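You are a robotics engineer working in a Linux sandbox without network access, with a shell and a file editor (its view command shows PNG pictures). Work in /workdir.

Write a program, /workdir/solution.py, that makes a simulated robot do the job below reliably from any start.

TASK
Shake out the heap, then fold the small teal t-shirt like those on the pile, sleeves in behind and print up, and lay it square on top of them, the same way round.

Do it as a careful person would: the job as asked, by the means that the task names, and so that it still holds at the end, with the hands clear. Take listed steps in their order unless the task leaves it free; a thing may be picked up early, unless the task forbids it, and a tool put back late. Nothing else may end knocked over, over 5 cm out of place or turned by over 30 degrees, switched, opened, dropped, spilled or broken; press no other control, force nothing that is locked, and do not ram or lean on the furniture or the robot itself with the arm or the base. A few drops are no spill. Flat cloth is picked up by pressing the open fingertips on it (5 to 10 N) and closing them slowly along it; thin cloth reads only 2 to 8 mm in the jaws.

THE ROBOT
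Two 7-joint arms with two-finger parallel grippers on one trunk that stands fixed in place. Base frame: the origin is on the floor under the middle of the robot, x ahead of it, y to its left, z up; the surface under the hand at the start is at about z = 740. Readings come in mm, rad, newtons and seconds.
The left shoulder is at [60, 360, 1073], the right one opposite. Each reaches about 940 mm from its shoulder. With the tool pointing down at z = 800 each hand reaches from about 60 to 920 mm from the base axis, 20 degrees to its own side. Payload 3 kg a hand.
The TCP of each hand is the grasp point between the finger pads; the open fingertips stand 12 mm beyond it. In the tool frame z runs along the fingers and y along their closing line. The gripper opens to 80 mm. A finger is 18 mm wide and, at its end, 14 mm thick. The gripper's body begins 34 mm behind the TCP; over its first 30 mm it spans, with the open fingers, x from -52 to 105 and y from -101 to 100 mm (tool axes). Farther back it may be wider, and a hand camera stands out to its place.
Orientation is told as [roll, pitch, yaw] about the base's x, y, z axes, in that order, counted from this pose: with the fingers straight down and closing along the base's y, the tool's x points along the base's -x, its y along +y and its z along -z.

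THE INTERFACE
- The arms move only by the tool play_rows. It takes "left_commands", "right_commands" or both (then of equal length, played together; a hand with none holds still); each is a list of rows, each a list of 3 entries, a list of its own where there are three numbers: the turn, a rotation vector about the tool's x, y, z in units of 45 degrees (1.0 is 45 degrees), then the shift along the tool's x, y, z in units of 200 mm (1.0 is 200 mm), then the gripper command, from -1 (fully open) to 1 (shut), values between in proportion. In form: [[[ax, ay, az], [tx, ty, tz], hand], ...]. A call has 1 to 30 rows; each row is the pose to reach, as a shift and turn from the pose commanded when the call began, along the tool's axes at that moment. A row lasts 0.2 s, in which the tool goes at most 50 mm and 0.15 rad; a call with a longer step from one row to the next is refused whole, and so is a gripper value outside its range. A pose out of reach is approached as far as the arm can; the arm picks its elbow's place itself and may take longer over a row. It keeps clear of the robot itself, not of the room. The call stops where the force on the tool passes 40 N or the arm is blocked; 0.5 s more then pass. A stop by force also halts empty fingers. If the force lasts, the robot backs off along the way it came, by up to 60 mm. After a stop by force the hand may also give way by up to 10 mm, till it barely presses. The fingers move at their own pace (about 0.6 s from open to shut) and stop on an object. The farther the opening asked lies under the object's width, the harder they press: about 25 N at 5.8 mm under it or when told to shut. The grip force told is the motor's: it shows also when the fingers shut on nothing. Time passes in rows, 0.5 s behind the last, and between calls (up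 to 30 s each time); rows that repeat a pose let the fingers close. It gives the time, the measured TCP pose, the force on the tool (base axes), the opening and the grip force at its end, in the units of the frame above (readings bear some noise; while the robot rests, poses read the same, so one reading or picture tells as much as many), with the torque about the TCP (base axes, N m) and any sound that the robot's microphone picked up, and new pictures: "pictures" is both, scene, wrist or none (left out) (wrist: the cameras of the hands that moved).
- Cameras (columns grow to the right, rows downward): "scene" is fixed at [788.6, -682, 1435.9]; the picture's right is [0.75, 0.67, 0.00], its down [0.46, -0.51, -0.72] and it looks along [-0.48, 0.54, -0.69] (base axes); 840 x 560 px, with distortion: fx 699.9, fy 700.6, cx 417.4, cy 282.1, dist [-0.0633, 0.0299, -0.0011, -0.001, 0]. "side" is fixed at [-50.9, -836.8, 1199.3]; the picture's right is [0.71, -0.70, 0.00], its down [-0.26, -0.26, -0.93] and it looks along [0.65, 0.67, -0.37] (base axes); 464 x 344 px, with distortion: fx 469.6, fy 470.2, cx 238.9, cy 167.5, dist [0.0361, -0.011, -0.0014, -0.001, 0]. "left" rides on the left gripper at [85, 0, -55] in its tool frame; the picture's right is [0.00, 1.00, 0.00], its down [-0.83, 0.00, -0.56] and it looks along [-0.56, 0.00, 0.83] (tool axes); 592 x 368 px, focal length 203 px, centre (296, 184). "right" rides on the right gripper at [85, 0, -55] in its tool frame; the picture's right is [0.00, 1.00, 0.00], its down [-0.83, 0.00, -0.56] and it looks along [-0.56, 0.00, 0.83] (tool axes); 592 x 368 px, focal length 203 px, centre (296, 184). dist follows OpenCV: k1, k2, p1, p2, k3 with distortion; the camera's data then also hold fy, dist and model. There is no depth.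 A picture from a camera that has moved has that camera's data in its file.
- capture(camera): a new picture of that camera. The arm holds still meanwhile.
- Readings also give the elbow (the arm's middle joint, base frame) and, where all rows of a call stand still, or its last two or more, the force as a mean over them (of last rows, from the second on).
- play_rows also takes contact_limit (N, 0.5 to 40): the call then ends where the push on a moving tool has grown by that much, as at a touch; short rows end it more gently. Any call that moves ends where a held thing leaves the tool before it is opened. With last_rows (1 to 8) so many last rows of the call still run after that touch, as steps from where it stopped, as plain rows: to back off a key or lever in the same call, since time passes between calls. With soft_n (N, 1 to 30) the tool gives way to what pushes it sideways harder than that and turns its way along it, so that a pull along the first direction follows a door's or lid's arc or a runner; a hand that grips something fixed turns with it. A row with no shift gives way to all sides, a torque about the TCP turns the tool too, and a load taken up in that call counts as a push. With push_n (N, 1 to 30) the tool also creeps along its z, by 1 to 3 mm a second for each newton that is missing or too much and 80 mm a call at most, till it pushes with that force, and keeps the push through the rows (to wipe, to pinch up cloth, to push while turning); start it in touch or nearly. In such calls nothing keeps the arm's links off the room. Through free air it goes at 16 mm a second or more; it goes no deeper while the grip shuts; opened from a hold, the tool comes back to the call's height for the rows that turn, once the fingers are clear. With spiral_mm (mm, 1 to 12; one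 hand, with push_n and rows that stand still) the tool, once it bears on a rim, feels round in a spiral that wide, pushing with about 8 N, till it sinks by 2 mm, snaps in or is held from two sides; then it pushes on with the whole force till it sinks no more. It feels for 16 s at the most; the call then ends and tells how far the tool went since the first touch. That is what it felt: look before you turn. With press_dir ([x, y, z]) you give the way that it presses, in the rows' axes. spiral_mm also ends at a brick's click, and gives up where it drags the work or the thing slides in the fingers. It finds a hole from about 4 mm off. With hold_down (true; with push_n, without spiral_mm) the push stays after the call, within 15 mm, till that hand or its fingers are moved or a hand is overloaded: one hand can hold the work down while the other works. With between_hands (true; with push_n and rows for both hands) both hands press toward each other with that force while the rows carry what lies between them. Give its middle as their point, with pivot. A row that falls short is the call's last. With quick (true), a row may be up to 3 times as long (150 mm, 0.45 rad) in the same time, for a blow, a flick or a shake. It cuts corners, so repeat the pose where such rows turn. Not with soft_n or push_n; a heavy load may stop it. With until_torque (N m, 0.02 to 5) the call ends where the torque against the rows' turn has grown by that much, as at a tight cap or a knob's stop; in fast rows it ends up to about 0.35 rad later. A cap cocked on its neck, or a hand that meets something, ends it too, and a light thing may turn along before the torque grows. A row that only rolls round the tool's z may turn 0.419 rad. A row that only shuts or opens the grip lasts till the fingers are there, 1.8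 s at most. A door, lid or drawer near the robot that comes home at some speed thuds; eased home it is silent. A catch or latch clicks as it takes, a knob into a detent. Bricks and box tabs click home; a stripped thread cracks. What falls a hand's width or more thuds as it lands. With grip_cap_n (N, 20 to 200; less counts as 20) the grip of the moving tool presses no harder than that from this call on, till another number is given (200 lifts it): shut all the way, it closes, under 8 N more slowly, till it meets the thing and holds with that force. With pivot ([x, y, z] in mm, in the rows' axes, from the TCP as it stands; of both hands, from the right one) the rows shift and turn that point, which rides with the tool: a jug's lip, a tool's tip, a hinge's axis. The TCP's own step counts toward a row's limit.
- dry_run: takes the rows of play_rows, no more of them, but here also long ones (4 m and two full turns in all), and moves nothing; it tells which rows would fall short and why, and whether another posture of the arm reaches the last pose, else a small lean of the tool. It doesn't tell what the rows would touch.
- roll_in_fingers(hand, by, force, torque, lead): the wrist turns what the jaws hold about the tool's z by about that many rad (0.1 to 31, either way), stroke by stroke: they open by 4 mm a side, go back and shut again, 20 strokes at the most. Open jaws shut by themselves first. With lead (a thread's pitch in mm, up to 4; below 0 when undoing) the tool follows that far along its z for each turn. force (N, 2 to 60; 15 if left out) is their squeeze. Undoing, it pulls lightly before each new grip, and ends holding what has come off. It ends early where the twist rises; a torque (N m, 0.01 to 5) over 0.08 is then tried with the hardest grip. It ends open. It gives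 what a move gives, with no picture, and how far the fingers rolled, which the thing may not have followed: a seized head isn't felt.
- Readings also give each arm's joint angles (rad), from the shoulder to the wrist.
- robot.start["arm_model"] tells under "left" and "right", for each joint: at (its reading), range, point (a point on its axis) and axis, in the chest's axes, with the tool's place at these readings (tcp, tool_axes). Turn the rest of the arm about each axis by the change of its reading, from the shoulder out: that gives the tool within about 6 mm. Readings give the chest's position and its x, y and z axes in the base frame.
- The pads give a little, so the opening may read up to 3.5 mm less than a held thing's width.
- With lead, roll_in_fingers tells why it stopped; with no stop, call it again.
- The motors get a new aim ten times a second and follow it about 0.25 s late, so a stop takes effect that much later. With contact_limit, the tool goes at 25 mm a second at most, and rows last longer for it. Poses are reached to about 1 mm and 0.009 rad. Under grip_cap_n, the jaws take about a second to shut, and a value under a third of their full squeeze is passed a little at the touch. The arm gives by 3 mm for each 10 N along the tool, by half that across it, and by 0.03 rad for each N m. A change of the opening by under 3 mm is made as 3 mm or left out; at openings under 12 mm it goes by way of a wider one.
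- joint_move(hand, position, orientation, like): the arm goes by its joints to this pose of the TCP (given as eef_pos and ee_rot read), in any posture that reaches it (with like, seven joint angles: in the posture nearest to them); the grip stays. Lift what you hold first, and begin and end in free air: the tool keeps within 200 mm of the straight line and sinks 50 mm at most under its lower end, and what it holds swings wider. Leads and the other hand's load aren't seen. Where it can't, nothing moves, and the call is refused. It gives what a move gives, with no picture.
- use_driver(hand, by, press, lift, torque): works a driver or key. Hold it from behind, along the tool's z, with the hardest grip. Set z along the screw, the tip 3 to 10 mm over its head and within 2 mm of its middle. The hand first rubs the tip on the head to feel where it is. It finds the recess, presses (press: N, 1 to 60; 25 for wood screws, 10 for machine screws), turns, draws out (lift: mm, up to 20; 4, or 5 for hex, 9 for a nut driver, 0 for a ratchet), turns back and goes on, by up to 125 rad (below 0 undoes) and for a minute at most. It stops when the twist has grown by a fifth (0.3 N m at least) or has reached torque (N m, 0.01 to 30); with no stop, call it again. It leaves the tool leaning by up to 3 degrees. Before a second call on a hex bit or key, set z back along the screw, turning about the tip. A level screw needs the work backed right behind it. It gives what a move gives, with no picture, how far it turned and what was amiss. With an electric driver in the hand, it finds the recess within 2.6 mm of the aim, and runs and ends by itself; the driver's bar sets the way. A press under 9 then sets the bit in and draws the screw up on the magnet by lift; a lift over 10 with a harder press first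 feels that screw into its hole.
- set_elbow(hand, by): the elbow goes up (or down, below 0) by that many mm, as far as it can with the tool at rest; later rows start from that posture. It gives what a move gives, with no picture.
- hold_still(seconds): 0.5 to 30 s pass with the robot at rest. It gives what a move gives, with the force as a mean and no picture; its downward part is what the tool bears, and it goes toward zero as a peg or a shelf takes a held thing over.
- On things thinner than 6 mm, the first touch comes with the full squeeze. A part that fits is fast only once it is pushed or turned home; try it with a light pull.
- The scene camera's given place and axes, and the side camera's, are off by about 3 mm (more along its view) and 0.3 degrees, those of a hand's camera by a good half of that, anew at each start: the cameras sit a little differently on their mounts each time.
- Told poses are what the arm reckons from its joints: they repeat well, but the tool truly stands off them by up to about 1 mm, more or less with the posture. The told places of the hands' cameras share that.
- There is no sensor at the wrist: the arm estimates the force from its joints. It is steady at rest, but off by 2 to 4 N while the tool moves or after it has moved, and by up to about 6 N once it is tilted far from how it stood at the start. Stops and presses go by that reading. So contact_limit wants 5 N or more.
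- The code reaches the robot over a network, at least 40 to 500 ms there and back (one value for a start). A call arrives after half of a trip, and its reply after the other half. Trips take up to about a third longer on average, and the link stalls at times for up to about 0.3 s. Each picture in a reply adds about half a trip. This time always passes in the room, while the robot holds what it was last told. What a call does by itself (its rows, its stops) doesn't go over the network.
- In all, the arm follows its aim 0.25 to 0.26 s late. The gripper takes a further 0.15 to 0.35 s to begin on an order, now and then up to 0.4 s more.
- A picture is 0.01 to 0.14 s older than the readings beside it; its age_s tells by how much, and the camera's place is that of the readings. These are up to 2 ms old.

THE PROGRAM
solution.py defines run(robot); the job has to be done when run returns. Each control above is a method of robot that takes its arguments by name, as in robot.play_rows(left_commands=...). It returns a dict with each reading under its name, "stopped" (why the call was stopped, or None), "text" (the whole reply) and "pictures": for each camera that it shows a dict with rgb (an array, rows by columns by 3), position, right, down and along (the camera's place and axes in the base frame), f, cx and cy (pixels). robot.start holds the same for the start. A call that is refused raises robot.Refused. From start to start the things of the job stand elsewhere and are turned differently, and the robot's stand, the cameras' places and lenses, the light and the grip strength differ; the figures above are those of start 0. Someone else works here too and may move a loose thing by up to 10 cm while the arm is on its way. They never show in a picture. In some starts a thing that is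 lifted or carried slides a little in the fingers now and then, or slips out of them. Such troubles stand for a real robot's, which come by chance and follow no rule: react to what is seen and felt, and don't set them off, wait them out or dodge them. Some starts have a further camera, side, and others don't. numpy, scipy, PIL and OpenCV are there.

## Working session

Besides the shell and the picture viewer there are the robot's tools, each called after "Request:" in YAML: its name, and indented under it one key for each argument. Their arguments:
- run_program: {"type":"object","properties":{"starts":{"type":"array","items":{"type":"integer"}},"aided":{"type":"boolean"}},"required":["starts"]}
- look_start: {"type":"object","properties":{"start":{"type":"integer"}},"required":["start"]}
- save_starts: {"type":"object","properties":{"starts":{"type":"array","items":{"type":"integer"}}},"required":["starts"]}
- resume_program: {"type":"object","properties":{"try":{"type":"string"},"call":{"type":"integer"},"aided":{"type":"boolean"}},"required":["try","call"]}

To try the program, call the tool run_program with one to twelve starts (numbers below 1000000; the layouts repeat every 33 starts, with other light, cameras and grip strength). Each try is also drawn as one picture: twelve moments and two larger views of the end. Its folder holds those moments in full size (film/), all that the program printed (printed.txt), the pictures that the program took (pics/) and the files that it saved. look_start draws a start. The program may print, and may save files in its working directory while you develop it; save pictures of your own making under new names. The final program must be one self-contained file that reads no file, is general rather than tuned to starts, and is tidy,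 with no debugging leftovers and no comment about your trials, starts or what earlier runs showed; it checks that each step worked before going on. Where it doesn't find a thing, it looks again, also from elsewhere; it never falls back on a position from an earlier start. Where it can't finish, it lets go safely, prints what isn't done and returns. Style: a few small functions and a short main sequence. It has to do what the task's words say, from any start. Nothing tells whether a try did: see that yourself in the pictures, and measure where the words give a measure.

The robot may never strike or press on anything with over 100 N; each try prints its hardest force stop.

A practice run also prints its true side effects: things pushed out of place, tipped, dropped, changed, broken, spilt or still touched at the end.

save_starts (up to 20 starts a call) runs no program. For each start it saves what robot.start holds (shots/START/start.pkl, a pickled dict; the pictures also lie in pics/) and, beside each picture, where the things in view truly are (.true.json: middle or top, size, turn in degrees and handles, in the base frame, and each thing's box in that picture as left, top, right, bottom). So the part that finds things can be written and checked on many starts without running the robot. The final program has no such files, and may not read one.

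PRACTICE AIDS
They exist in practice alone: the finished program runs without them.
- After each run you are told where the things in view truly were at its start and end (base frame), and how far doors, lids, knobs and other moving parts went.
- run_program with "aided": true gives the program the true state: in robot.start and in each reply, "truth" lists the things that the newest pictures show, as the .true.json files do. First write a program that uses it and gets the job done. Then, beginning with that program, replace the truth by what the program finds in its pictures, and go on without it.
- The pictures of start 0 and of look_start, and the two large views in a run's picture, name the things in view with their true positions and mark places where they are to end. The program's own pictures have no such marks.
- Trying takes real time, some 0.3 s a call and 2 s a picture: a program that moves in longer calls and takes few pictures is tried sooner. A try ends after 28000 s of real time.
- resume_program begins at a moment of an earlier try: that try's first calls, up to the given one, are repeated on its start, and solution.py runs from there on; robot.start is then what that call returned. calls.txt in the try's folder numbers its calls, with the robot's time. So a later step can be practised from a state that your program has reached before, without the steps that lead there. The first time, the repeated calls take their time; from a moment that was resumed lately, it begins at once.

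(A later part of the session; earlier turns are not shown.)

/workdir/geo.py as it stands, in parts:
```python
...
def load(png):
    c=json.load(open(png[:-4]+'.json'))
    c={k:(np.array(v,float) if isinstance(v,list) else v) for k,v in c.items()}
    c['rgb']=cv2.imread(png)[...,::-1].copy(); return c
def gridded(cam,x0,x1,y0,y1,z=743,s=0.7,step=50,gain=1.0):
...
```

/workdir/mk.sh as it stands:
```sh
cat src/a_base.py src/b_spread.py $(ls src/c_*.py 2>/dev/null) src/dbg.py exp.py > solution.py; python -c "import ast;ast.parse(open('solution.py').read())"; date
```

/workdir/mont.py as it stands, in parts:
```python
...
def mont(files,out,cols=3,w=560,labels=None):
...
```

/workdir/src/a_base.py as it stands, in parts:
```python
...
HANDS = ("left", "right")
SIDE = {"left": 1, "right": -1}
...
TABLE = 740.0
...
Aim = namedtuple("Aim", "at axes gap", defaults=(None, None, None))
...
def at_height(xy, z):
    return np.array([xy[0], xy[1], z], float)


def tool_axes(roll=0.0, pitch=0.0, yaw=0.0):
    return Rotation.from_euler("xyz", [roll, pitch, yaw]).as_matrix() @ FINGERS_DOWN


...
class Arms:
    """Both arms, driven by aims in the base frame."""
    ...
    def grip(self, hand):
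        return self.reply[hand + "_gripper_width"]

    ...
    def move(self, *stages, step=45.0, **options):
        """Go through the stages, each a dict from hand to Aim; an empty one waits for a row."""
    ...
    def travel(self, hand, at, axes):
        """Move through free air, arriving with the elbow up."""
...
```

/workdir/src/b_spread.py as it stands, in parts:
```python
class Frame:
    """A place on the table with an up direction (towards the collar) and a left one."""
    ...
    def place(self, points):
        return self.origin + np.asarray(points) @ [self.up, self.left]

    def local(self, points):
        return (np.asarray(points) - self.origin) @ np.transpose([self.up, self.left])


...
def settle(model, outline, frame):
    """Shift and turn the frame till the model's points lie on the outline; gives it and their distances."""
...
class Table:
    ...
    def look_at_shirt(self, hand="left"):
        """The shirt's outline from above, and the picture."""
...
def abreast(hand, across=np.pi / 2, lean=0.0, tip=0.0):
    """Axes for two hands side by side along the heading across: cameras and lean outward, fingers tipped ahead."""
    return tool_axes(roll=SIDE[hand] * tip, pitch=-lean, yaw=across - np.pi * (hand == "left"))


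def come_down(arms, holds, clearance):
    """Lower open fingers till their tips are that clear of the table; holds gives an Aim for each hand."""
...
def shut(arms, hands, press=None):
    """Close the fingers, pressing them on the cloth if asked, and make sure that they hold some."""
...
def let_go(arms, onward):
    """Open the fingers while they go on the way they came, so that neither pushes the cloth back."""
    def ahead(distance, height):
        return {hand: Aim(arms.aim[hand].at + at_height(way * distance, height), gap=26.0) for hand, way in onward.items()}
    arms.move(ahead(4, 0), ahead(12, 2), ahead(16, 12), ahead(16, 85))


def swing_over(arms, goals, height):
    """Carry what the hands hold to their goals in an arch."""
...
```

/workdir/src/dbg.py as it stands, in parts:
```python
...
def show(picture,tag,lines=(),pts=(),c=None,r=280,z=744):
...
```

```bash
cd /workdir; cat lib0.py; ls runs | tail -30; cat shots/0/pics/*scene.true.json | head -80
```

```text
import numpy as np, cv2, pickle, time
from scipy.spatial.transform import Rotation as Rot
R0=np.diag([-1.,1.,-1.])
HANDS=('left','right')
def rot(roll=0,pitch=0,yaw=0):
    return Rot.from_euler('xyz',[roll,pitch,yaw]).as_matrix()@R0
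def rpy(R): return Rot.from_matrix(R@R0).as_euler('xyz')
def gcmd(w): return float(np.clip(1-w/40,-1,1))
class Arms:
    def __init__(s,robot):
        s.r=robot; s.last=robot.start; s.p={}; s.R={}; s.g={}
        for h in HANDS:
            s.sync(h); w=robot.start[h+'_gripper_width']; s.g[h]=gcmd(w) if w>15 else 1.0
        s.n=0
    def sync(s,h):
        s.p[h]=np.array(s.last[h+'_eef_pos'],float); s.R[h]=rot(*s.last[h+'_ee_rot'])
    def play(s,paths,**kw):
        """paths: hand -> list of (p,R,g)"""
        n=max(len(v) for v in paths.values())
        paths={h:v+[v[-1]]*(n-len(v)) for h,v in paths.items()}
        pics=kw.pop('pictures',None)
        for i in range(0,n,30):
            a={}
            for h,v in paths.items():
                a[h+'_commands']=[[(Rot.from_matrix(s.R[h].T@R).as_rotvec()/(np.pi/4)).tolist(),(s.R[h].T@(np.asarray(p)-s.p[h])/200).tolist(),float(g)] for p,R,g in v[i:i+30]]
            if pics and i+30>=n: a['pictures']=pics
            s.last=s.r.play_rows(**a,**kw)
            for h,v in paths.items():
                p,R,g=v[i:i+30][-1]; s.p[h]=np.array(p,float); s.R[h]=R; s.g[h]=g
                if 'push_n' not in kw and np.linalg.norm(s.p[h]-s.last[h+'_eef_pos'])>8:
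                    print('SHORT',h,s.p[h],{k:v for k,v in s.last.items() if k not in('pictures','truth','text')},s.last['text'][:500]); raise SystemExit
                if s.last['stopped'] or 'push_n' in kw: s.sync(h)
            if s.last['stopped']:
                print('stopped:',s.last['stopped']); break
        return s.last
    def move(s,step=45,rstep=0.14,hold=0,**kw):
        t={h:kw.pop(h) for h in HANDS if h in kw}
        n=1; T={}
        for h,v in t.items():
            p,R,g=(list(v)+[None,None])[:3]
            p=s.p[h] if p is None else np.array(p,float); R=s.R[h] if R is None else R; g=s.g[h] if g is None else g
            rv=Rot.from_matrix(s.R[h].T@R).as_rotvec(); T[h]=(p,rv,g)
            n=max(n,int(np.ceil(np.linalg.norm(p-s.p[h])/step)),int(np.ceil(np.linalg.norm(rv)/rstep)))
        paths={h:[(s.p[h]+(p-s.p[h])*k/n,s.R[h]@Rot.from_rotvec(rv*k/n).as_matrix(),g) for k in list(range(1,n+1))+[n]*hold] for h,(p,rv,g) in T.items()}
        return s.play(paths,**kw)
    def snap(s,*cams,tag=''):
        out={}
        for c in cams:
            r=s.r.capture(camera=c); out[c]=r['pictures'][c]
            if r.get('truth'): show_truth(r)
        return out
    def rep(s,tag=''):
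        l=s.last
        print(tag,'t',l['t'],*[f"| {h[0]} {l[h+'_eef_pos']} w{l[h+'_gripper_width']} F{l[h+'_contact_force']}" for h in HANDS])
def shirt(r):
    t=r.get('truth')
    if isinstance(t,dict): t=t.get('things')
    for x in t or []:
        if x['name'].startswith('small'): return x
def show_truth(r):
    x=shirt(r)
    if x: print('   truth',{k:v for k,v in x.items() if k not in('name','box','corners')})
def pinch(A,t,w=40,z=752,force=7,n=6):
    """t: hand -> (xy,R)"""
    A.move(**{h:([p[0],p[1],z+60],R,gcmd(w)) for h,(p,R) in t.items()})
    A.move(step=25,**{h:([p[0],p[1],z+4],R) for h,(p,R) in t.items()}); A.rep('down')
    A.play({h:[(A.p[h],A.R[h],gcmd(w))]*4+[(A.p[h],A.R[h],gcmd(w*(1-k/n))) for k in range(1,n+1)]+[(A.p[h],A.R[h],1)]*2 for h in t},push_n=force); A.rep('pinch')
def T(A,tag=''):
    A.rep(tag)
def ctool(R,p,along,right=None):
    pass
def nip(A,t,z,w=40,n=3,hover=35):
    A.move(**{h:([p[0],p[1],z+hover],R,gcmd(w)) for h,(p,R) in t.items()})
    A.move(step=15,hold=1,**{h:([p[0],p[1],z],R) for h,(p,R) in t.items()}); A.rep('down')
    A.play({h:[(A.p[h],A.R[h],1)]*2 for h in t}); A.rep('nip')
def arc(p0,p1,H,R0_,R1_,n=10,g=1):
    rv=Rot.from_matrix(R0_.T@R1_).as_rotvec(); out=[]
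    p0=np.array(p0,float);p1=np.array(p1,float)
    for k in range(1,n+1):
        a=np.pi*k/n; u=(1-np.cos(a))/2
        out.append((p0+(p1-p0)*u+[0,0,H*np.sin(a)],R0_@Rot.from_rotvec(rv*k/n).as_matrix(),g))
    return out
def seg(a,b,step=45,rstep=0.14):
    (p0,Ra,_),(p1,Rb,g)=a,b
    p0=np.array(p0,float);p1=np.array(p1,float); rv=Rot.from_matrix(Ra.T@Rb).as_rotvec()
    n=max(1,int(np.ceil(np.linalg.norm(p1-p0)/step)),int(np.ceil(np.linalg.norm(rv)/rstep)))
    return n,p0,p1,Ra,rv,g
def go(A,*stages,**kw):
    """stages: dict hand->(p,R,w) (+ 'step'); played in as few calls as possible"""
    hs=[h for h in HANDS if any(h in s for s in stages)]
    cur={h:(A.p[h],A.R[h],A.g[h]) for h in hs}; paths={h:[] for h in hs}
    for s in stages:
        S={}
        for h in hs:
            p,R,w=(list(s.get(h,()))+[None]*3)[:3]
            t=(cur[h][0] if p is None else np.array(p,float),cur[h][1] if R is None else R,cur[h][2] if w is None else gcmd(w))
            S[h]=seg(cur[h],t,s.get('step',48)); cur[h]=t
        n=max(v[0] for v in S.values())
        for h,(_,p0,p1,Ra,rv,g) in S.items():
            paths[h]+=[(p0+(p1-p0)*k/n,Ra@Rot.from_rotvec(rv*k/n).as_matrix(),g) for k in range(1,n+1)]
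    return A.play(paths,**kw)
PARK={'left':([380,400,1020],rot()),'right':([380,-380,1020],rot())}
def other(h): return 'left' if h=='right' else 'right'
def press_pinch(A,hs,force=6):
    A.play({h:[(A.p[h],A.R[h],A.g[h])]*3+[(A.p[h],A.R[h],1)]*2 for h in hs},push_n=force); A.rep('pinch')
def arcs(t,H,n=7):
    out=[]
    for k in range(1,n+1):
        a=np.pi*k/n; u=(1-np.cos(a))/2
        out.append({h:(np.array(p0)+(np.array(p1)-p0)*u+[0,0,H*np.sin(a)],) for h,(p0,p1) in t.items()})
    return out
def up(A,hs,d): return {h:(A.p[h]+[0,0,d],) for h in hs}
def look(A,c,h='left',H=1080):
    go(A,{other(h):PARK[other(h)],h:([c[0]+15,c[1],H],rot(0,0.35,0),80)},{h:()})
    r=A.r.capture(camera=h)
    for k in HANDS: A.sync(k)
    A.rep('look'); show_truth(r); s=shirt(r)
    return np.array(s['own_corners'],float),np.array(s['neck'],float)
def fold1(A,h,p,q,R,H,w=34,z=754,zq=768,R1=None):
    R1=R if R1 is None else R1
    go(A,{other(h):PARK[other(h)],h:([*p,800],R,w)},{h:([*p,z+8],)},{h:([*p,z],)},{},{h:(None,None,0)}); A.rep('nip')
    n=7 if H>40 else 5
    st=arcs({h:([*p,z],[*q,zq])},H,n)
    rv=Rot.from_matrix(R.T@R1).as_rotvec()
    for k,s in enumerate(st): s[h]=(s[h][0],R@Rot.from_rotvec(rv*(k+1)/n).as_matrix())
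    go(A,*st,{},{h:(None,None,26)},{h:([*q,840],)})
def turned(st,h,R,R1):
    rv=Rot.from_matrix(R.T@R1).as_rotvec(); n=len(st)
    for k,s in enumerate(st): s[h]=(s[h][0],R@Rot.from_rotvec(rv*(k+1)/n).as_matrix())
def descend(A,t,z,w,pics=None):
    st=[{h:([*p,z+45],R,w) for h,(p,R) in t.items()}]+[{h:([*p,z+d],) for h,(p,R) in t.items()} for d in (18,7,3,0,0)]
    if len(t)==1: st[0][other(list(t)[0])]=PARK[other(list(t)[0])]
    go(A,*st); A.rep('down')
    go(A,{h:(None,None,0) for h in t},{},**({'pictures':pics} if pics else {})); A.rep('nip')
def fold2(A,h,p,q,R,H,w=34,z=754,zq=768,R1=None):
    R1=R if R1 is None else R1
    descend(A,{h:(p,R)},z,w)
    st=arcs({h:([*p,z],[*q,zq])},H,8 if H>40 else 5); turned(st,h,R,R1)
    go(A,*st,{},{h:(None,None,26)},{h:([*q,840],)})
SH={'left':np.array([60,360,1073.]),'right':np.array([60,-360,1073.])}
def jm(A,h,p,R):
    d=np.array(p)-SH[h]; az=np.arctan2(d[1],d[0]); sg=-1 if h=='left' else 1; r=np.hypot(d[0],d[1])
    like=[sg*az,(r-480)/330,0,2.3-(r-480)/330,0,1.0,sg*(az-rpy(R)[2])]
    A.last=A.r.joint_move(hand=h,position=[float(x) for x in p],orientation=rpy(R).tolist(),like=[float(x) for x in like]); A.sync(h)
def look(A,c,h='left',H=1080):
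    o=other(h)
    if np.linalg.norm(A.p[o]-PARK[o][0])>20: jm(A,o,*PARK[o])
    jm(A,h,[c[0]+15,c[1],H],rot(0,0.35,0))
    r=A.r.capture(camera=h)
    A.rep('look'); print(A.last[h+'_joint angles']); show_truth(r); s=shirt(r)
    return np.array(s['own_corners'],float),np.array(s['neck'],float)
def transfer(A,edge,pile,dl,w=60,inside=20,force=10):
    h='right'
    jm(A,'left',[420,330,1020],rot(0,0,0))
    p=np.array([edge[0]+inside,edge[1]]); R=rot(0,0,np.pi/2)
    jm(A,h,[*p,900],R)
    go(A,{h:([*p,810],R,w)},{h:([*p,785],)},{h:([*p,775],)},{})
    press_pinch(A,[h],force); A.r.capture(camera=h)
    go(A,{h:([p[0]+50,p[1],870],)},{h:([p[0]+90,p[1],1010],)},{},pictures='scene'); A.rep('up')
    d=np.array([np.cos(dl),np.sin(dl)]); pile=np.array(pile,float)
    R1=rot(0,0,-np.pi/2+dl); s=pile+d*105; e=pile-d*85
    mid=(A.p[h][:2]+s)/2
    go(A,{h:([*mid,1010],rot(0,0,dl/2))},{h:([*s,1000],R1)},{},{},pictures='scene'); A.rep('turned')
    go(A,{h:([*(pile+d*10),915],),'step':25},pictures='scene')
    go(A,{h:([*e,815],rot(-0.35,0,-np.pi/2+dl)),'step':25},{},pictures='both'); A.rep('laid')
    go(A,{h:(None,None,40)},{h:([*(e-d*15),870],)},{h:(None,None,80)})
    jm(A,h,[pile[0]-20,pile[1],960],rot(0,0.35,0)); r=A.r.capture(camera=h); show_truth(r); A.r.capture(camera='scene')
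018_start16
018_start17
018_start18
018_start26
018_start30
018_start32
018_start6
018_start7
018_start8
018_start9
019_start0
019_start14
019_start16
019_start18
019_start2
019_start6
020_start18
021_start0
021_start14
021_start16
021_start18
021_start2
021_start6
022_start0
022_start14
022_start16
022_start18
022_start2
022_start21
023_start14
{"time_s": 0.0, "things": [{"name": "small teal t-shirt", "centre": [437.0, -487.0, 774.0], "corners": [[341.0, -531.0, 743.0], [469.0, -602.0, 748.0], [524.0, -426.0, 749.0], [376.0, -403.0, 755.0]], "top_z": 856.0, "own_corners": [[535.0, -458.0, 743.0], [443.0, -452.0, 741.0], [370.0, -413.0, 744.0], [468.0, -584.0, 741.0]], "lies_open": 0.23, "neck": [341.0, -525.0, 751.0], "box": [208, 415, 395, 573]}, {"name": "folded teal t-shirt", "centre": [430.0, -768.0, 774.0], "size": [180.0, 199.0, 20.0], "yaw": -86.0, "tilt": 0, "foot_top_z": [764.0, 785.0]}, {"name": "folded teal t-shirt", "centre": [436.0, -762.0, 754.0], "size": [180.0, 199.0, 20.0], "yaw": -89.0, "tilt": 0, "foot_top_z": [741.0, 766.0]}, {"name": "shirt board", "centre": [435.0, -764.0, 742.0], "size": [200.0, 240.0, 4.0], "yaw": -88.0, "tilt": 0, "foot_top_z": [740.0, 744.0], "box": [60, 549, 102, 570]}, {"name": "wooden greeting tag", "centre": [774.0, 65.0, 769.0], "size": [60.0, 3.0, 46.0], "yaw": -90.0, "tilt": 0, "foot_top_z": [746.0, 792.0], "box": [790, 328, 820, 375]}]}
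```

View /workdir/start0/pics/000_scene.png

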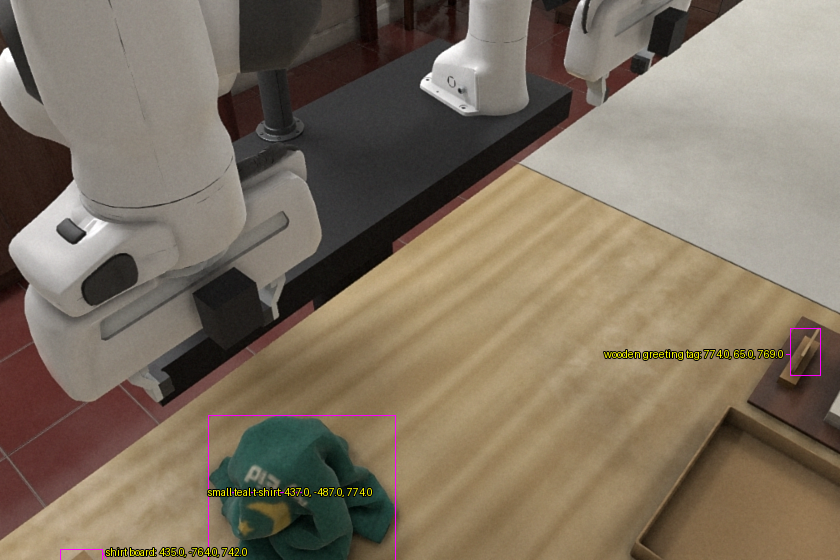

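```bash
cd /workdir; ls runs | head -60; ls runs/016_start2 runs/016_start2/pics runs/017*; cat runs/017*/printed.txt | cut -c1-400; cat sm.sh; cat mont.py; cat vo.py
```

```text
003_start1
004_start3
005_start3
006_start3
007_start3
008_start3
009_start2
010_start2
011_start2
012_start2
013_start2
014_start2
015_start2
016_start2
017_start2
018_start0
018_start14
018_start16
018_start17
018_start18
018_start26
018_start30
018_start32
018_start6
018_start7
018_start8
018_start9
019_start0
019_start14
019_start16
019_start18
019_start2
019_start6
020_start18
021_start0
021_start14
021_start16
021_start18
021_start2
021_start6
022_start0
022_start14
022_start16
022_start18
022_start2
022_start21
023_start14
runs/016_start2:
calls.txt
film
film.png
pics
printed.txt
solution.py

runs/016_start2/pics:
061_right.json
061_right.png
065_left.json
065_left.png
065_right.json
065_right.png
066_scene.json
066_scene.png
067_scene.json
067_scene.png
072_left.json
072_left.png

runs/017_start2:
calls.txt
film
film.png
pics
printed.txt
solution.py
pinch t 141.2 | l [420.1, 330.1, 1020.1] w79.9 F[-1.2, -0.5, -1.5] | r [587.0, 58.8, 759.7] w4.4 F[3.4, 0.3, 9.3]
up t 143.7 | l [420.3, 330.0, 1020.1] w79.9 F[-1.7, 1.4, -2.0] | r [674.5, 57.6, 1003.4] w4.4 F[1.5, -1.6, -1.9]
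turned t 150.0 | l [420.3, 330.1, 1020.1] w79.9 F[-1.7, -1.0, -0.5] | r [674.3, -364.6, 995.4] w4.1 F[1.9, -0.9, -1.4]
laid t 154.0 | l [420.2, 330.2, 1020.1] w79.9 F[-1.2, -1.9, -1.3] | r [494.2, -304.8, 811.4] w4.1 F[0.5, -1.6, 0.6]
   truth {'centre': [542.0, -323.0, 802.0], 'top_z': 844.0, 'own_corners': [[634.0, -316.0, 791.0], [612.0, -376.0, 789.0], [563.0, -281.0, 795.0], [547.0, -371.0, 811.0]], 'lies_open': 0.23, 'neck': [631.0, -366.0, 801.0]}
# summary montage of a run batch: sh sm.sh 021 cols width [glob]
python mont.py tmp/a.png ${2:-6} ${3:-320} $(ls runs/$1_*/${4:-d*}.jpg)
import sys,cv2,numpy as np
def mont(files,out,cols=3,w=560,labels=None):
    ims=[]
    for i,f in enumerate(files):
        im=cv2.imread(f) if isinstance(f,str) else f
        h=int(im.shape[0]*w/im.shape[1]); im=cv2.resize(im,(w,h),interpolation=cv2.INTER_AREA if w<im.shape[1] else cv2.INTER_CUBIC)
        lab=labels[i] if labels else (f[-40:] if isinstance(f,str) else str(i))
        cv2.putText(im,lab,(4,14),cv2.FONT_HERSHEY_SIMPLEX,0.45,(0,0,0),3);cv2.putText(im,lab,(4,14),cv2.FONT_HERSHEY_SIMPLEX,0.45,(0,255,255),1)
        ims.append(im)
    H=max(i.shape[0] for i in ims)
    rows=(len(ims)+cols-1)//cols
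    M=np.zeros((rows*H,cols*w,3),np.uint8)
    for i,im in enumerate(ims):
        M[(i//cols)*H:(i//cols)*H+im.shape[0],(i%cols)*w:(i%cols+1)*w]=im
    cv2.imwrite(out,M)
if __name__=='__main__':
    mont(sys.argv[4:],sys.argv[1],int(sys.argv[2]),int(sys.argv[3]))
import sys,glob
from geo import *
from mont import mont
# usage: vo.py run x0 x1 y0 y1 idx...
d=glob.glob(f'runs/{sys.argv[1]}_*')[0]; box=list(map(float,sys.argv[2:6])); fs=sorted(f for f in glob.glob(d+'/pics/*.png') if f.endswith(('left.png','right.png')) and '000_' not in f)
sel=[fs[int(i)] for i in sys.argv[6:]] if sys.argv[6:] else fs
w=int((box[3]-box[2])/1.0)
mont([gridded(load(f),*box,744,1.0,gain=1.4) for f in sel],'tmp/a.png',min(len(sel),max(1,1700//w)),w,[f[-14:] for f in sel])
```

View /workdir/runs/017_start2/film.png

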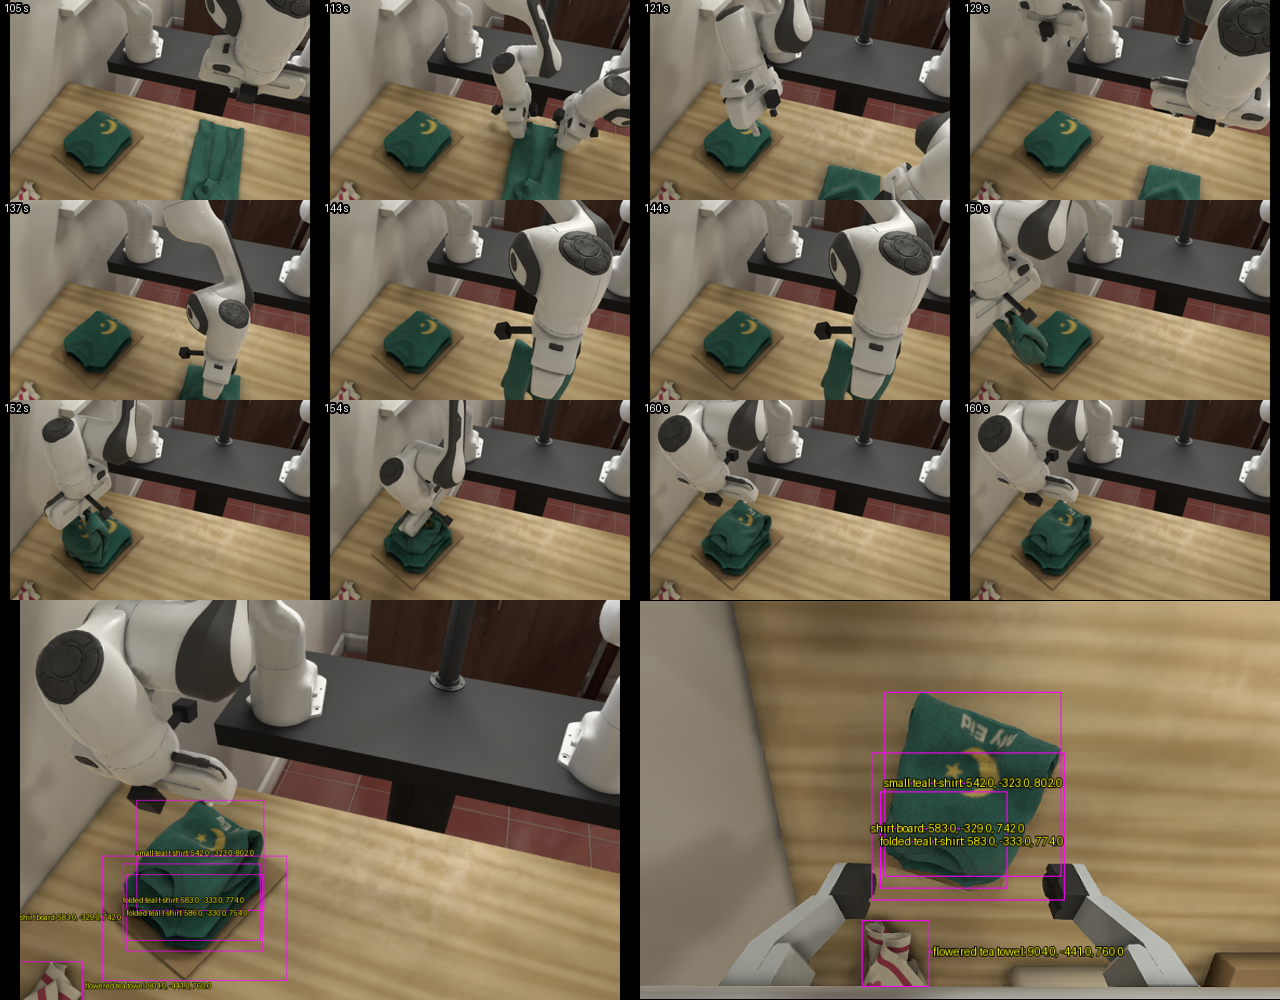

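```bash
cd /workdir; ls runs/017_start2/pics runs/017_start2/film; python mont.py tmp/a.png 3 600 runs/017_start2/pics/*.png; tail -30 runs/016_start2/solution.py
```

```text
runs/017_start2/film:
00_105s.png
01_113s.png
02_121s.png
03_129s.png
04_137s.png
05_144s.png
06_144s.png
07_150s.png
08_152s.png
09_154s.png
10_160s.png
11_160s.png

runs/017_start2/pics:
075_left.json
075_left.png
081_right.json
081_right.png
082_scene.json
082_scene.png
083_scene.json
083_scene.png
084_scene.json
084_scene.png
085_right.json
085_right.png
085_scene.json
085_scene.png
088_right.json
088_right.png
089_scene.json
089_scene.png
    go(A,{h:(None,None,0) for h in t},{},**({'pictures':pics} if pics else {})); A.rep('nip')
def fold2(A,h,p,q,R,H,w=34,z=754,zq=768,R1=None):
    R1=R if R1 is None else R1
    descend(A,{h:(p,R)},z,w)
    st=arcs({h:([*p,z],[*q,zq])},H,8 if H>40 else 5); turned(st,h,R,R1)
    go(A,*st,{},{h:(None,None,26)},{h:([*q,840],)})
SH={'left':np.array([60,360,1073.]),'right':np.array([60,-360,1073.])}
def jm(A,h,p,R):
    d=np.array(p)-SH[h]; az=np.arctan2(d[1],d[0]); sg=-1 if h=='left' else 1; r=np.hypot(d[0],d[1])
    like=[sg*az,(r-480)/330,0,2.3-(r-480)/330,0,1.0,sg*(az-rpy(R)[2])]
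    A.last=A.r.joint_move(hand=h,position=[float(x) for x in p],orientation=rpy(R).tolist(),like=[float(x) for x in like]); A.sync(h)
def look(A,c,h='left',H=1080):
    o=other(h)
    if np.linalg.norm(A.p[o]-PARK[o][0])>20: jm(A,o,*PARK[o])
    jm(A,h,[c[0]+15,c[1],H],rot(0,0.35,0))
    r=A.r.capture(camera=h)
    A.rep('look'); print(A.last[h+'_joint angles']); show_truth(r); s=shirt(r)
    return np.array(s['own_corners'],float),np.array(s['neck'],float)
def run(robot):
    A=Arms(robot)
    go(A,{'right':([400,-100,950],rot(0,-.35,np.pi/2),40),'left':([400,230,950],rot(0,-.35,-np.pi/2),40)})
    RL=rot(-0.1,-0.35,-np.pi/2); RR=rot(0.1,-0.35,np.pi/2)
    P={'left':np.array([385,120.]),'right':np.array([385,0.])}
    descend(A,{'left':(P['left'],RL),'right':(P['right'],RR)},756,40,'wrist')
    st=arcs({h:([*P[h],756],[722,P[h][1],785]) for h in HANDS},120,12)
    turned(st,'left',RL,rot(0.3,-0.35,-np.pi/2)); turned(st,'right',RR,rot(-0.3,-0.35,np.pi/2))
    go(A,*st[:6],pictures='scene')
    go(A,*st[6:],{},pictures='scene')
    go(A,{h:(None,None,26) for h in HANDS},{'left':([735,140,850],),'right':([735,-20,850],)},{'left':(None,None,80),'right':([600,-200,950],None,80)})
    look(A,[600,68])
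```

View /workdir/tmp/a.png

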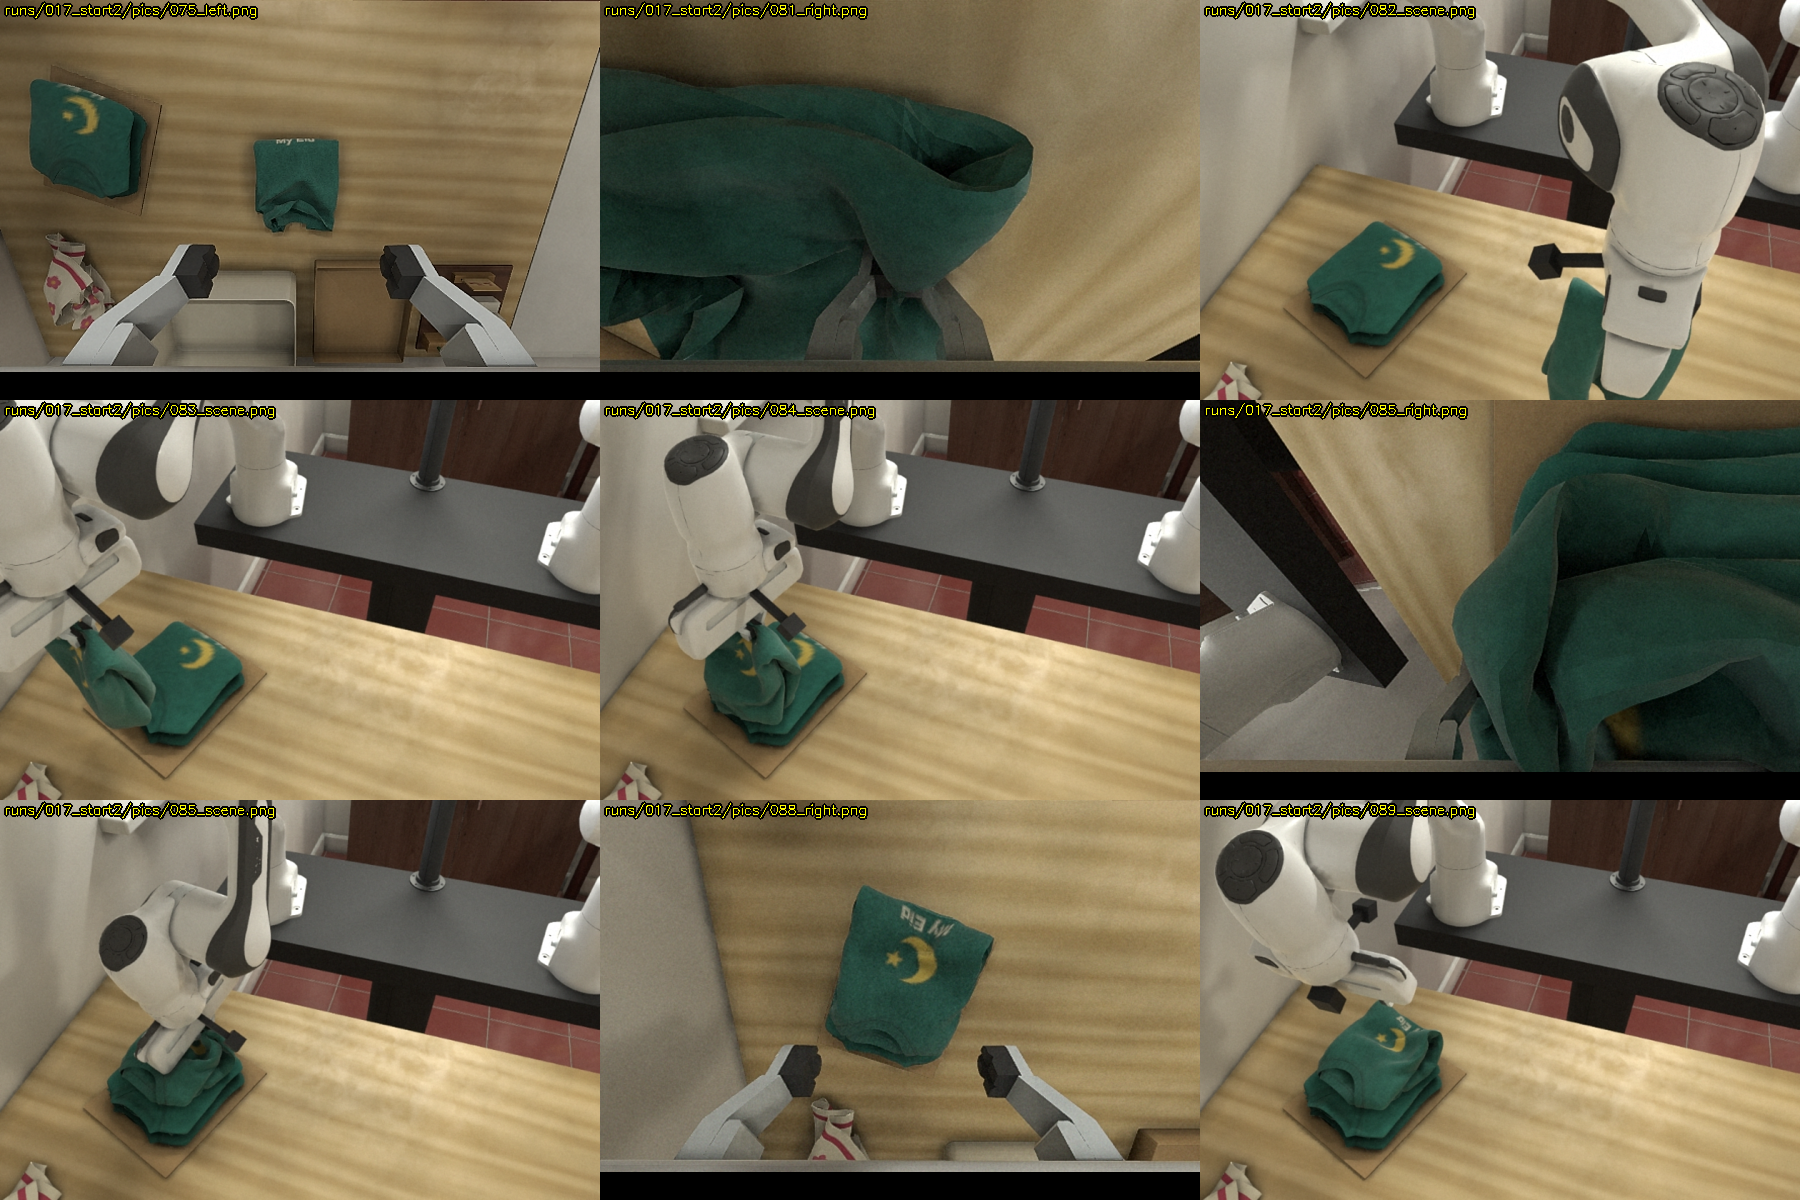

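```bash
cd /workdir; cat geo.py; ls runs/022_start2/pics | head -40; cat runs/022_start2/calls.txt | cut -c1-150 | head -70; cat runs/022_start2/printed.txt | cut -c1-250
```

```text
import numpy as np, cv2
def project(cam,P):
    P=np.asarray(P,float); d=P-cam['position']
    x=d@cam['right']; y=d@cam['down']; z=d@cam['along']
    zz=np.where(z>1,z,np.nan)
    a=x/zz;b=y/zz
    k=cam.get('dist')
    if k is not None:
        r2=a*a+b*b; g=1+k[0]*r2+k[1]*r2**2+k[4]*r2**3
        a,b=a*g+2*k[2]*a*b+k[3]*(r2+2*a*a), b*g+k[2]*(r2+2*b*b)+2*k[3]*a*b
    return np.stack([cam['cx']+cam['f']*a,cam['cy']+cam.get('fy',cam['f'])*b],-1)
def ortho(cam,x0,x1,y0,y1,z=740,s=1.0):
    # picture: up is +x, left is +y
    xs=np.arange(x1,x0,-s); ys=np.arange(y1,y0,-s)
    X,Y=np.meshgrid(xs,ys,indexing='ij')
    uv=np.nan_to_num(project(cam,np.stack([X,Y,np.full_like(X,z)],-1)),nan=-10).astype(np.float32)
    return cv2.remap(cam['rgb'],uv[...,0],uv[...,1],cv2.INTER_CUBIC)
import json
def load(png):
    c=json.load(open(png[:-4]+'.json'))
    c={k:(np.array(v,float) if isinstance(v,list) else v) for k,v in c.items()}
    c['rgb']=cv2.imread(png)[...,::-1].copy(); return c
def gridded(cam,x0,x1,y0,y1,z=743,s=0.7,step=50,gain=1.0):
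    o=ortho(cam,x0,x1,y0,y1,z,s)[...,::-1]; o=np.clip(o*gain,0,255).astype(np.uint8).copy()
    for x in range(int(np.ceil(x0/step))*step,int(x1),step):
        r=int((x1-x)/s); cv2.putText(o,str(x),(2,r+4),0,0.4,(0,0,255))
        for y in range(int(np.ceil(y0/step))*step,int(y1),step):
            cv2.circle(o,(int((y1-y)/s),r),1,(0,0,255),-1)
    for y in range(int(np.ceil(y0/step))*step,int(y1),step):
        cv2.putText(o,str(y),(int((y1-y)/s)-12,o.shape[0]-4),0,0.4,(0,0,255))
    return o
000_left.json
000_left.png
000_right.json
000_right.png
000_scene.json
000_scene.png
000_side.json
000_side.png
004_left.json
004_left.png
009_right.json
009_right.png
012_right.json
012_right.png
016_left.json
016_left.png
017_right.json
017_right.png
019_left.json
019_left.png
020_right.json
020_right.png
1 2.0 s joint_move
2 3.7 s joint_move
3 4.5 s play_rows
4 4.6 s capture
5 7.0 s joint_move
6 9.5 s joint_move
7 10.3 s play_rows
8 10.4 s capture
9 13.1 s joint_move
10 13.2 s capture
11 17.1 s joint_move
12 19.7 s joint_move
13 19.8 s capture
14 20.0 s capture
15 22.0 s play_rows
16 22.1 s capture
17 22.3 s capture
18 24.5 s play_rows
19 30.9 s play_rows
20 34.4 s play_rows
21 40.6 s play_rows
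  [4] t=4 [627.0, -49.0, 774.0] top 856.0 open 0.23 [[723, -16, 743], [631, -14, 741], [557, 23, 744], [661, -145, 741]]
front 326.0 lane 92.0
ends [5.5, 4.4]
  [21] STOP stopped in row 4 (left hand): the held thing left the tool; the commanded pose is now the measured one
FAIL Setback('the left hand holds no cloth') ['shake_out', 'check_hold'] call 21
```

```bash
cd /workdir; python - <<'E'
from geo import *
from mont import mont
import glob,json
ims=[];labs=[]
for st in (2,0,14,18,21,16):
    t=json.load(open(glob.glob(f'shots/{st}/pics/*right.true.json')[0]))['things']+json.load(open(glob.glob(f'shots/{st}/pics/*scene.true.json')[0]))['things']
    p=[x for x in t if x['name'].startswith('folded')]
    if not p: continue
    c=p[0]['centre']
    f=sorted(glob.glob(f'runs/022_start{st}/pics/0[01]*_right.png'))[1]
    cam=load(f)
    o=gridded(cam,c[0]-150,c[0]+150,c[1]-150,c[1]+150,785,0.6,gain=1.5)
    x=p[0]; a=np.radians(x['yaw']); R=np.array([[np.cos(a),np.sin(a)],[-np.sin(a),np.cos(a)]])
    box=np.array([[1,1],[1,-1],[-1,-1],[-1,1]])*np.array(x['size'][:2])/2@R+c[:2]
    pts=np.stack([(c[1]+150-box[:,1])/0.6,(c[0]+150-box[:,0])/0.6],1)
    cv2.polylines(o,[np.int32(pts)],True,(0,0,255),1)
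    ims.append(o);labs.append(f"{st} cam {np.round(cam['position']-[c[0],c[1],0])}")
mont(ims,'tmp/a.png',3,500,labs)
E
```

```text
(no output)
```

View /workdir/tmp/a.png

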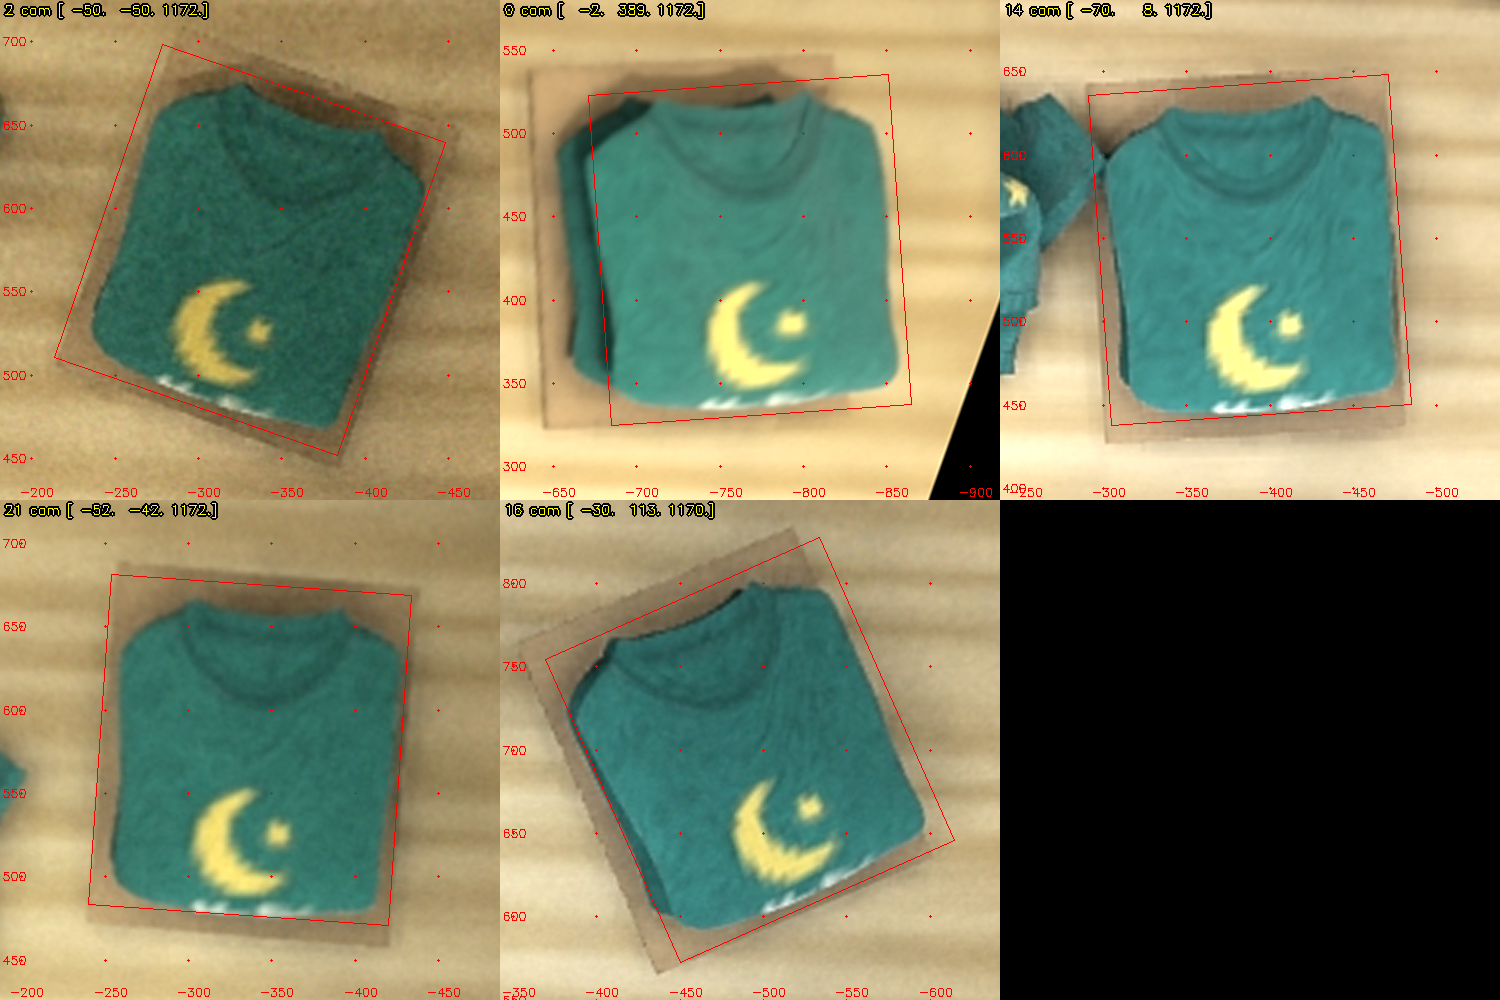

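```bash
cd /workdir; cat > exp.py <<'E'

def edge_of(half):
    corners = np.vstack([half, half[-2::-1] * [1, -1], half[:1]])
    return np.vstack([np.linspace(a, b, max(1,int(np.linalg.norm(b - a) / 5)), endpoint=False)
                      for a, b in zip(corners, corners[1:])])
HALF_STRIP=np.array([[0,88],[362,88],[382,49],[360,0]],float)
HALF_PACKET=np.array([[-94,78],[-84,86],[68,86],[95,48],[85,0]],float)
class T0(Table):
    def __init__(s,arms,front,lane,pile,at):
        s.arms=arms; s.front=front; s.lane=lane; s.hem=front+35; s.shirt_at=np.array(at,float)
        s.pile=Frame(pile[:2],np.radians(pile[2]+90)).place(edge_of(HALF_PACKET))

def fold_in_half(arms, frame, hw, end, out=8, lean=0.25, H=120, inside=6, w=36, zr=42, tip=0.4):
    across=frame.angle+np.pi/2
    holds={h:Aim(frame.place([inside,SIDE[h]*(hw-out)]),abreast(h,across,lean=lean,tip=0.06),w) for h in HANDS}
    for h in HANDS: arms.travel(h,at_height(holds[h].at+frame.left*SIDE[h]*30,880),holds[h].axes)
    come_down(arms,holds,1.0)
    shut(arms,HANDS); print('hem',[arms.grip(h) for h in HANDS])
    goals={h:Aim(at_height(frame.place([end,SIDE[h]*(hw-out+3)]),TABLE+zr),abreast(h,across,lean=lean,tip=-tip)) for h in HANDS}
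    swing_over(arms,goals,H)
    arms.robot.capture(camera='scene')
    let_go(arms,{h:frame.up for h in HANDS})
    arms.move({h:Aim(arms.aim[h].at+[0,SIDE[h]*70,40]) for h in HANDS})

def side_look(arms,c,tag,hand='right'):
    arms.travel(hand,at_height(np.array(c)+[0,-SIDE[hand]*-170],860),tool_axes(pitch=0.3,yaw=np.pi/2*-SIDE[hand]*-1+np.pi))
    p=arms.picture(hand); cv2.imwrite('e_%s.jpg'%tag,np.clip(p['rgb'][...,::-1]*1.4,0,255).astype(np.uint8))

@guarded
def run(robot):
    arms=Arms(robot); table=T0(arms,326,60,(575,-331,-109),(570,60))
    outline,picture=table.look_at_shirt()
    frame,d=settle(edge_of(HALF_STRIP),outline,Frame([378,60],0))
    show(picture,'strip',[outline,frame.place(edge_of(HALF_STRIP))])
    own=frame.local(outline); hw=np.ptp(own[np.abs(own[:,0]-15)<8,1])/2; print(frame.origin,frame.angle,'hw',hw)
    print(tool_axes(roll=0.3)[:,2], abreast('left',tip=0.3)[:,2])
    fold_in_half(arms,frame,hw,365)
    table.shirt_at=frame.place([280,0])
    outline,picture=table.look_at_shirt(); own=frame.local(outline); print(own.min(0),own.max(0))
    show(picture,'packet',[outline],z=760,r=150)
    robot.capture(camera='scene'); robot.capture(camera='side')
E
sh mk.sh
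```

```text
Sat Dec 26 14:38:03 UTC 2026
```

Request:
resume_program:
  try: "015_start2"
  call: 42
  aided: true

```text
start 2: the program ran to its end; ended at 146 s after 18 calls; force stops 0; side effects: none; picture: runs/024_start2/film.png
truly, at the start (base frame, mm): small teal t-shirt middle [627.0, -49.0, 774.0], its own corners (two of the hem, then the upper outer ends) [[723.0, -16.0, 743.0], [631.0, -14.0, 741.0], [557.0, 23.0, 744.0], [661.0, -145.0, 741.0]], the middle of its top edge [532.0, -90.0, 751.0], 23% lying open; folded teal t-shirt middle [575.0, -331.0, 774.0], turned -109.0 degrees; folded teal t-shirt middle [579.0, -328.0, 754.0], turned -111.0 degrees; shirt board middle [581.0, -329.0, 742.0], turned -110.0 degrees
truly, at the end (base frame, mm): small teal t-shirt middle [650.0, 66.0, 755.0], its own corners (two of the hem, then the upper outer ends) [[750.0, 37.0, 757.0], [741.0, 100.0, 747.0], [667.0, 38.0, 768.0], [663.0, 117.0, 751.0]], the middle of its top edge [730.0, 73.0, 742.0], 26% lying open; folded teal t-shirt middle [575.0, -331.0, 774.0], turned -109.0 degrees; folded teal t-shirt middle [579.0, -328.0, 754.0], turned -111.0 degrees; shirt board middle [581.0, -329.0, 742.0], turned -110.0 degrees
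  [4] t=114 [577.0, 63.0, 749.0] top 774.0 open 0.5 [[387, 31, 764], [392, 88, 750], [667, 35, 774], [670, 113, 753]]
[369.74544698  63.51882536] 0.018134403843893906 hw 81.45939934579526
[ 0.          0.29552021 -0.95533649] [ 2.95520207e-01  5.55111512e-17 -9.55336489e-01]
hem [1.9, 2.2]
  [10] t=131 [648.0, 67.0, 755.0] top 782.0 open 0.25 [[736, 33, 779], [741, 101, 754], [665, 38, 768], [663, 118, 751]]
  [16] t=145 [650.0, 66.0, 755.0] top 780.0 open 0.26 [[750, 37, 757], [741, 100, 747], [667, 38, 768], [663, 117, 751]]
[190.8122651  -94.34784467] [381.71082454  81.78641743]
```

```bash
cd /workdir; python mont.py tmp/a.png 3 600 runs/024_start2/d*.jpg runs/024_start2/pics/*scene.png runs/024_start2/pics/*side.png; tail -20 runs/024_start2/calls.txt
```

```text
41 105.3 s joint_move
42 105.4 s capture
43 108.6 s joint_move
44 112.0 s joint_move
45 113.7 s play_rows
46 113.8 s capture
47 117.5 s joint_move
48 120.9 s joint_move
49 125.5 s play_rows
50 127.2 s play_rows
51 131.3 s play_rows
52 131.4 s capture
53 133.1 s play_rows
54 134.2 s play_rows
55 137.7 s joint_move
56 143.5 s joint_move
57 144.9 s play_rows
58 145.1 s capture
59 145.3 s capture
60 145.5 s capture
```

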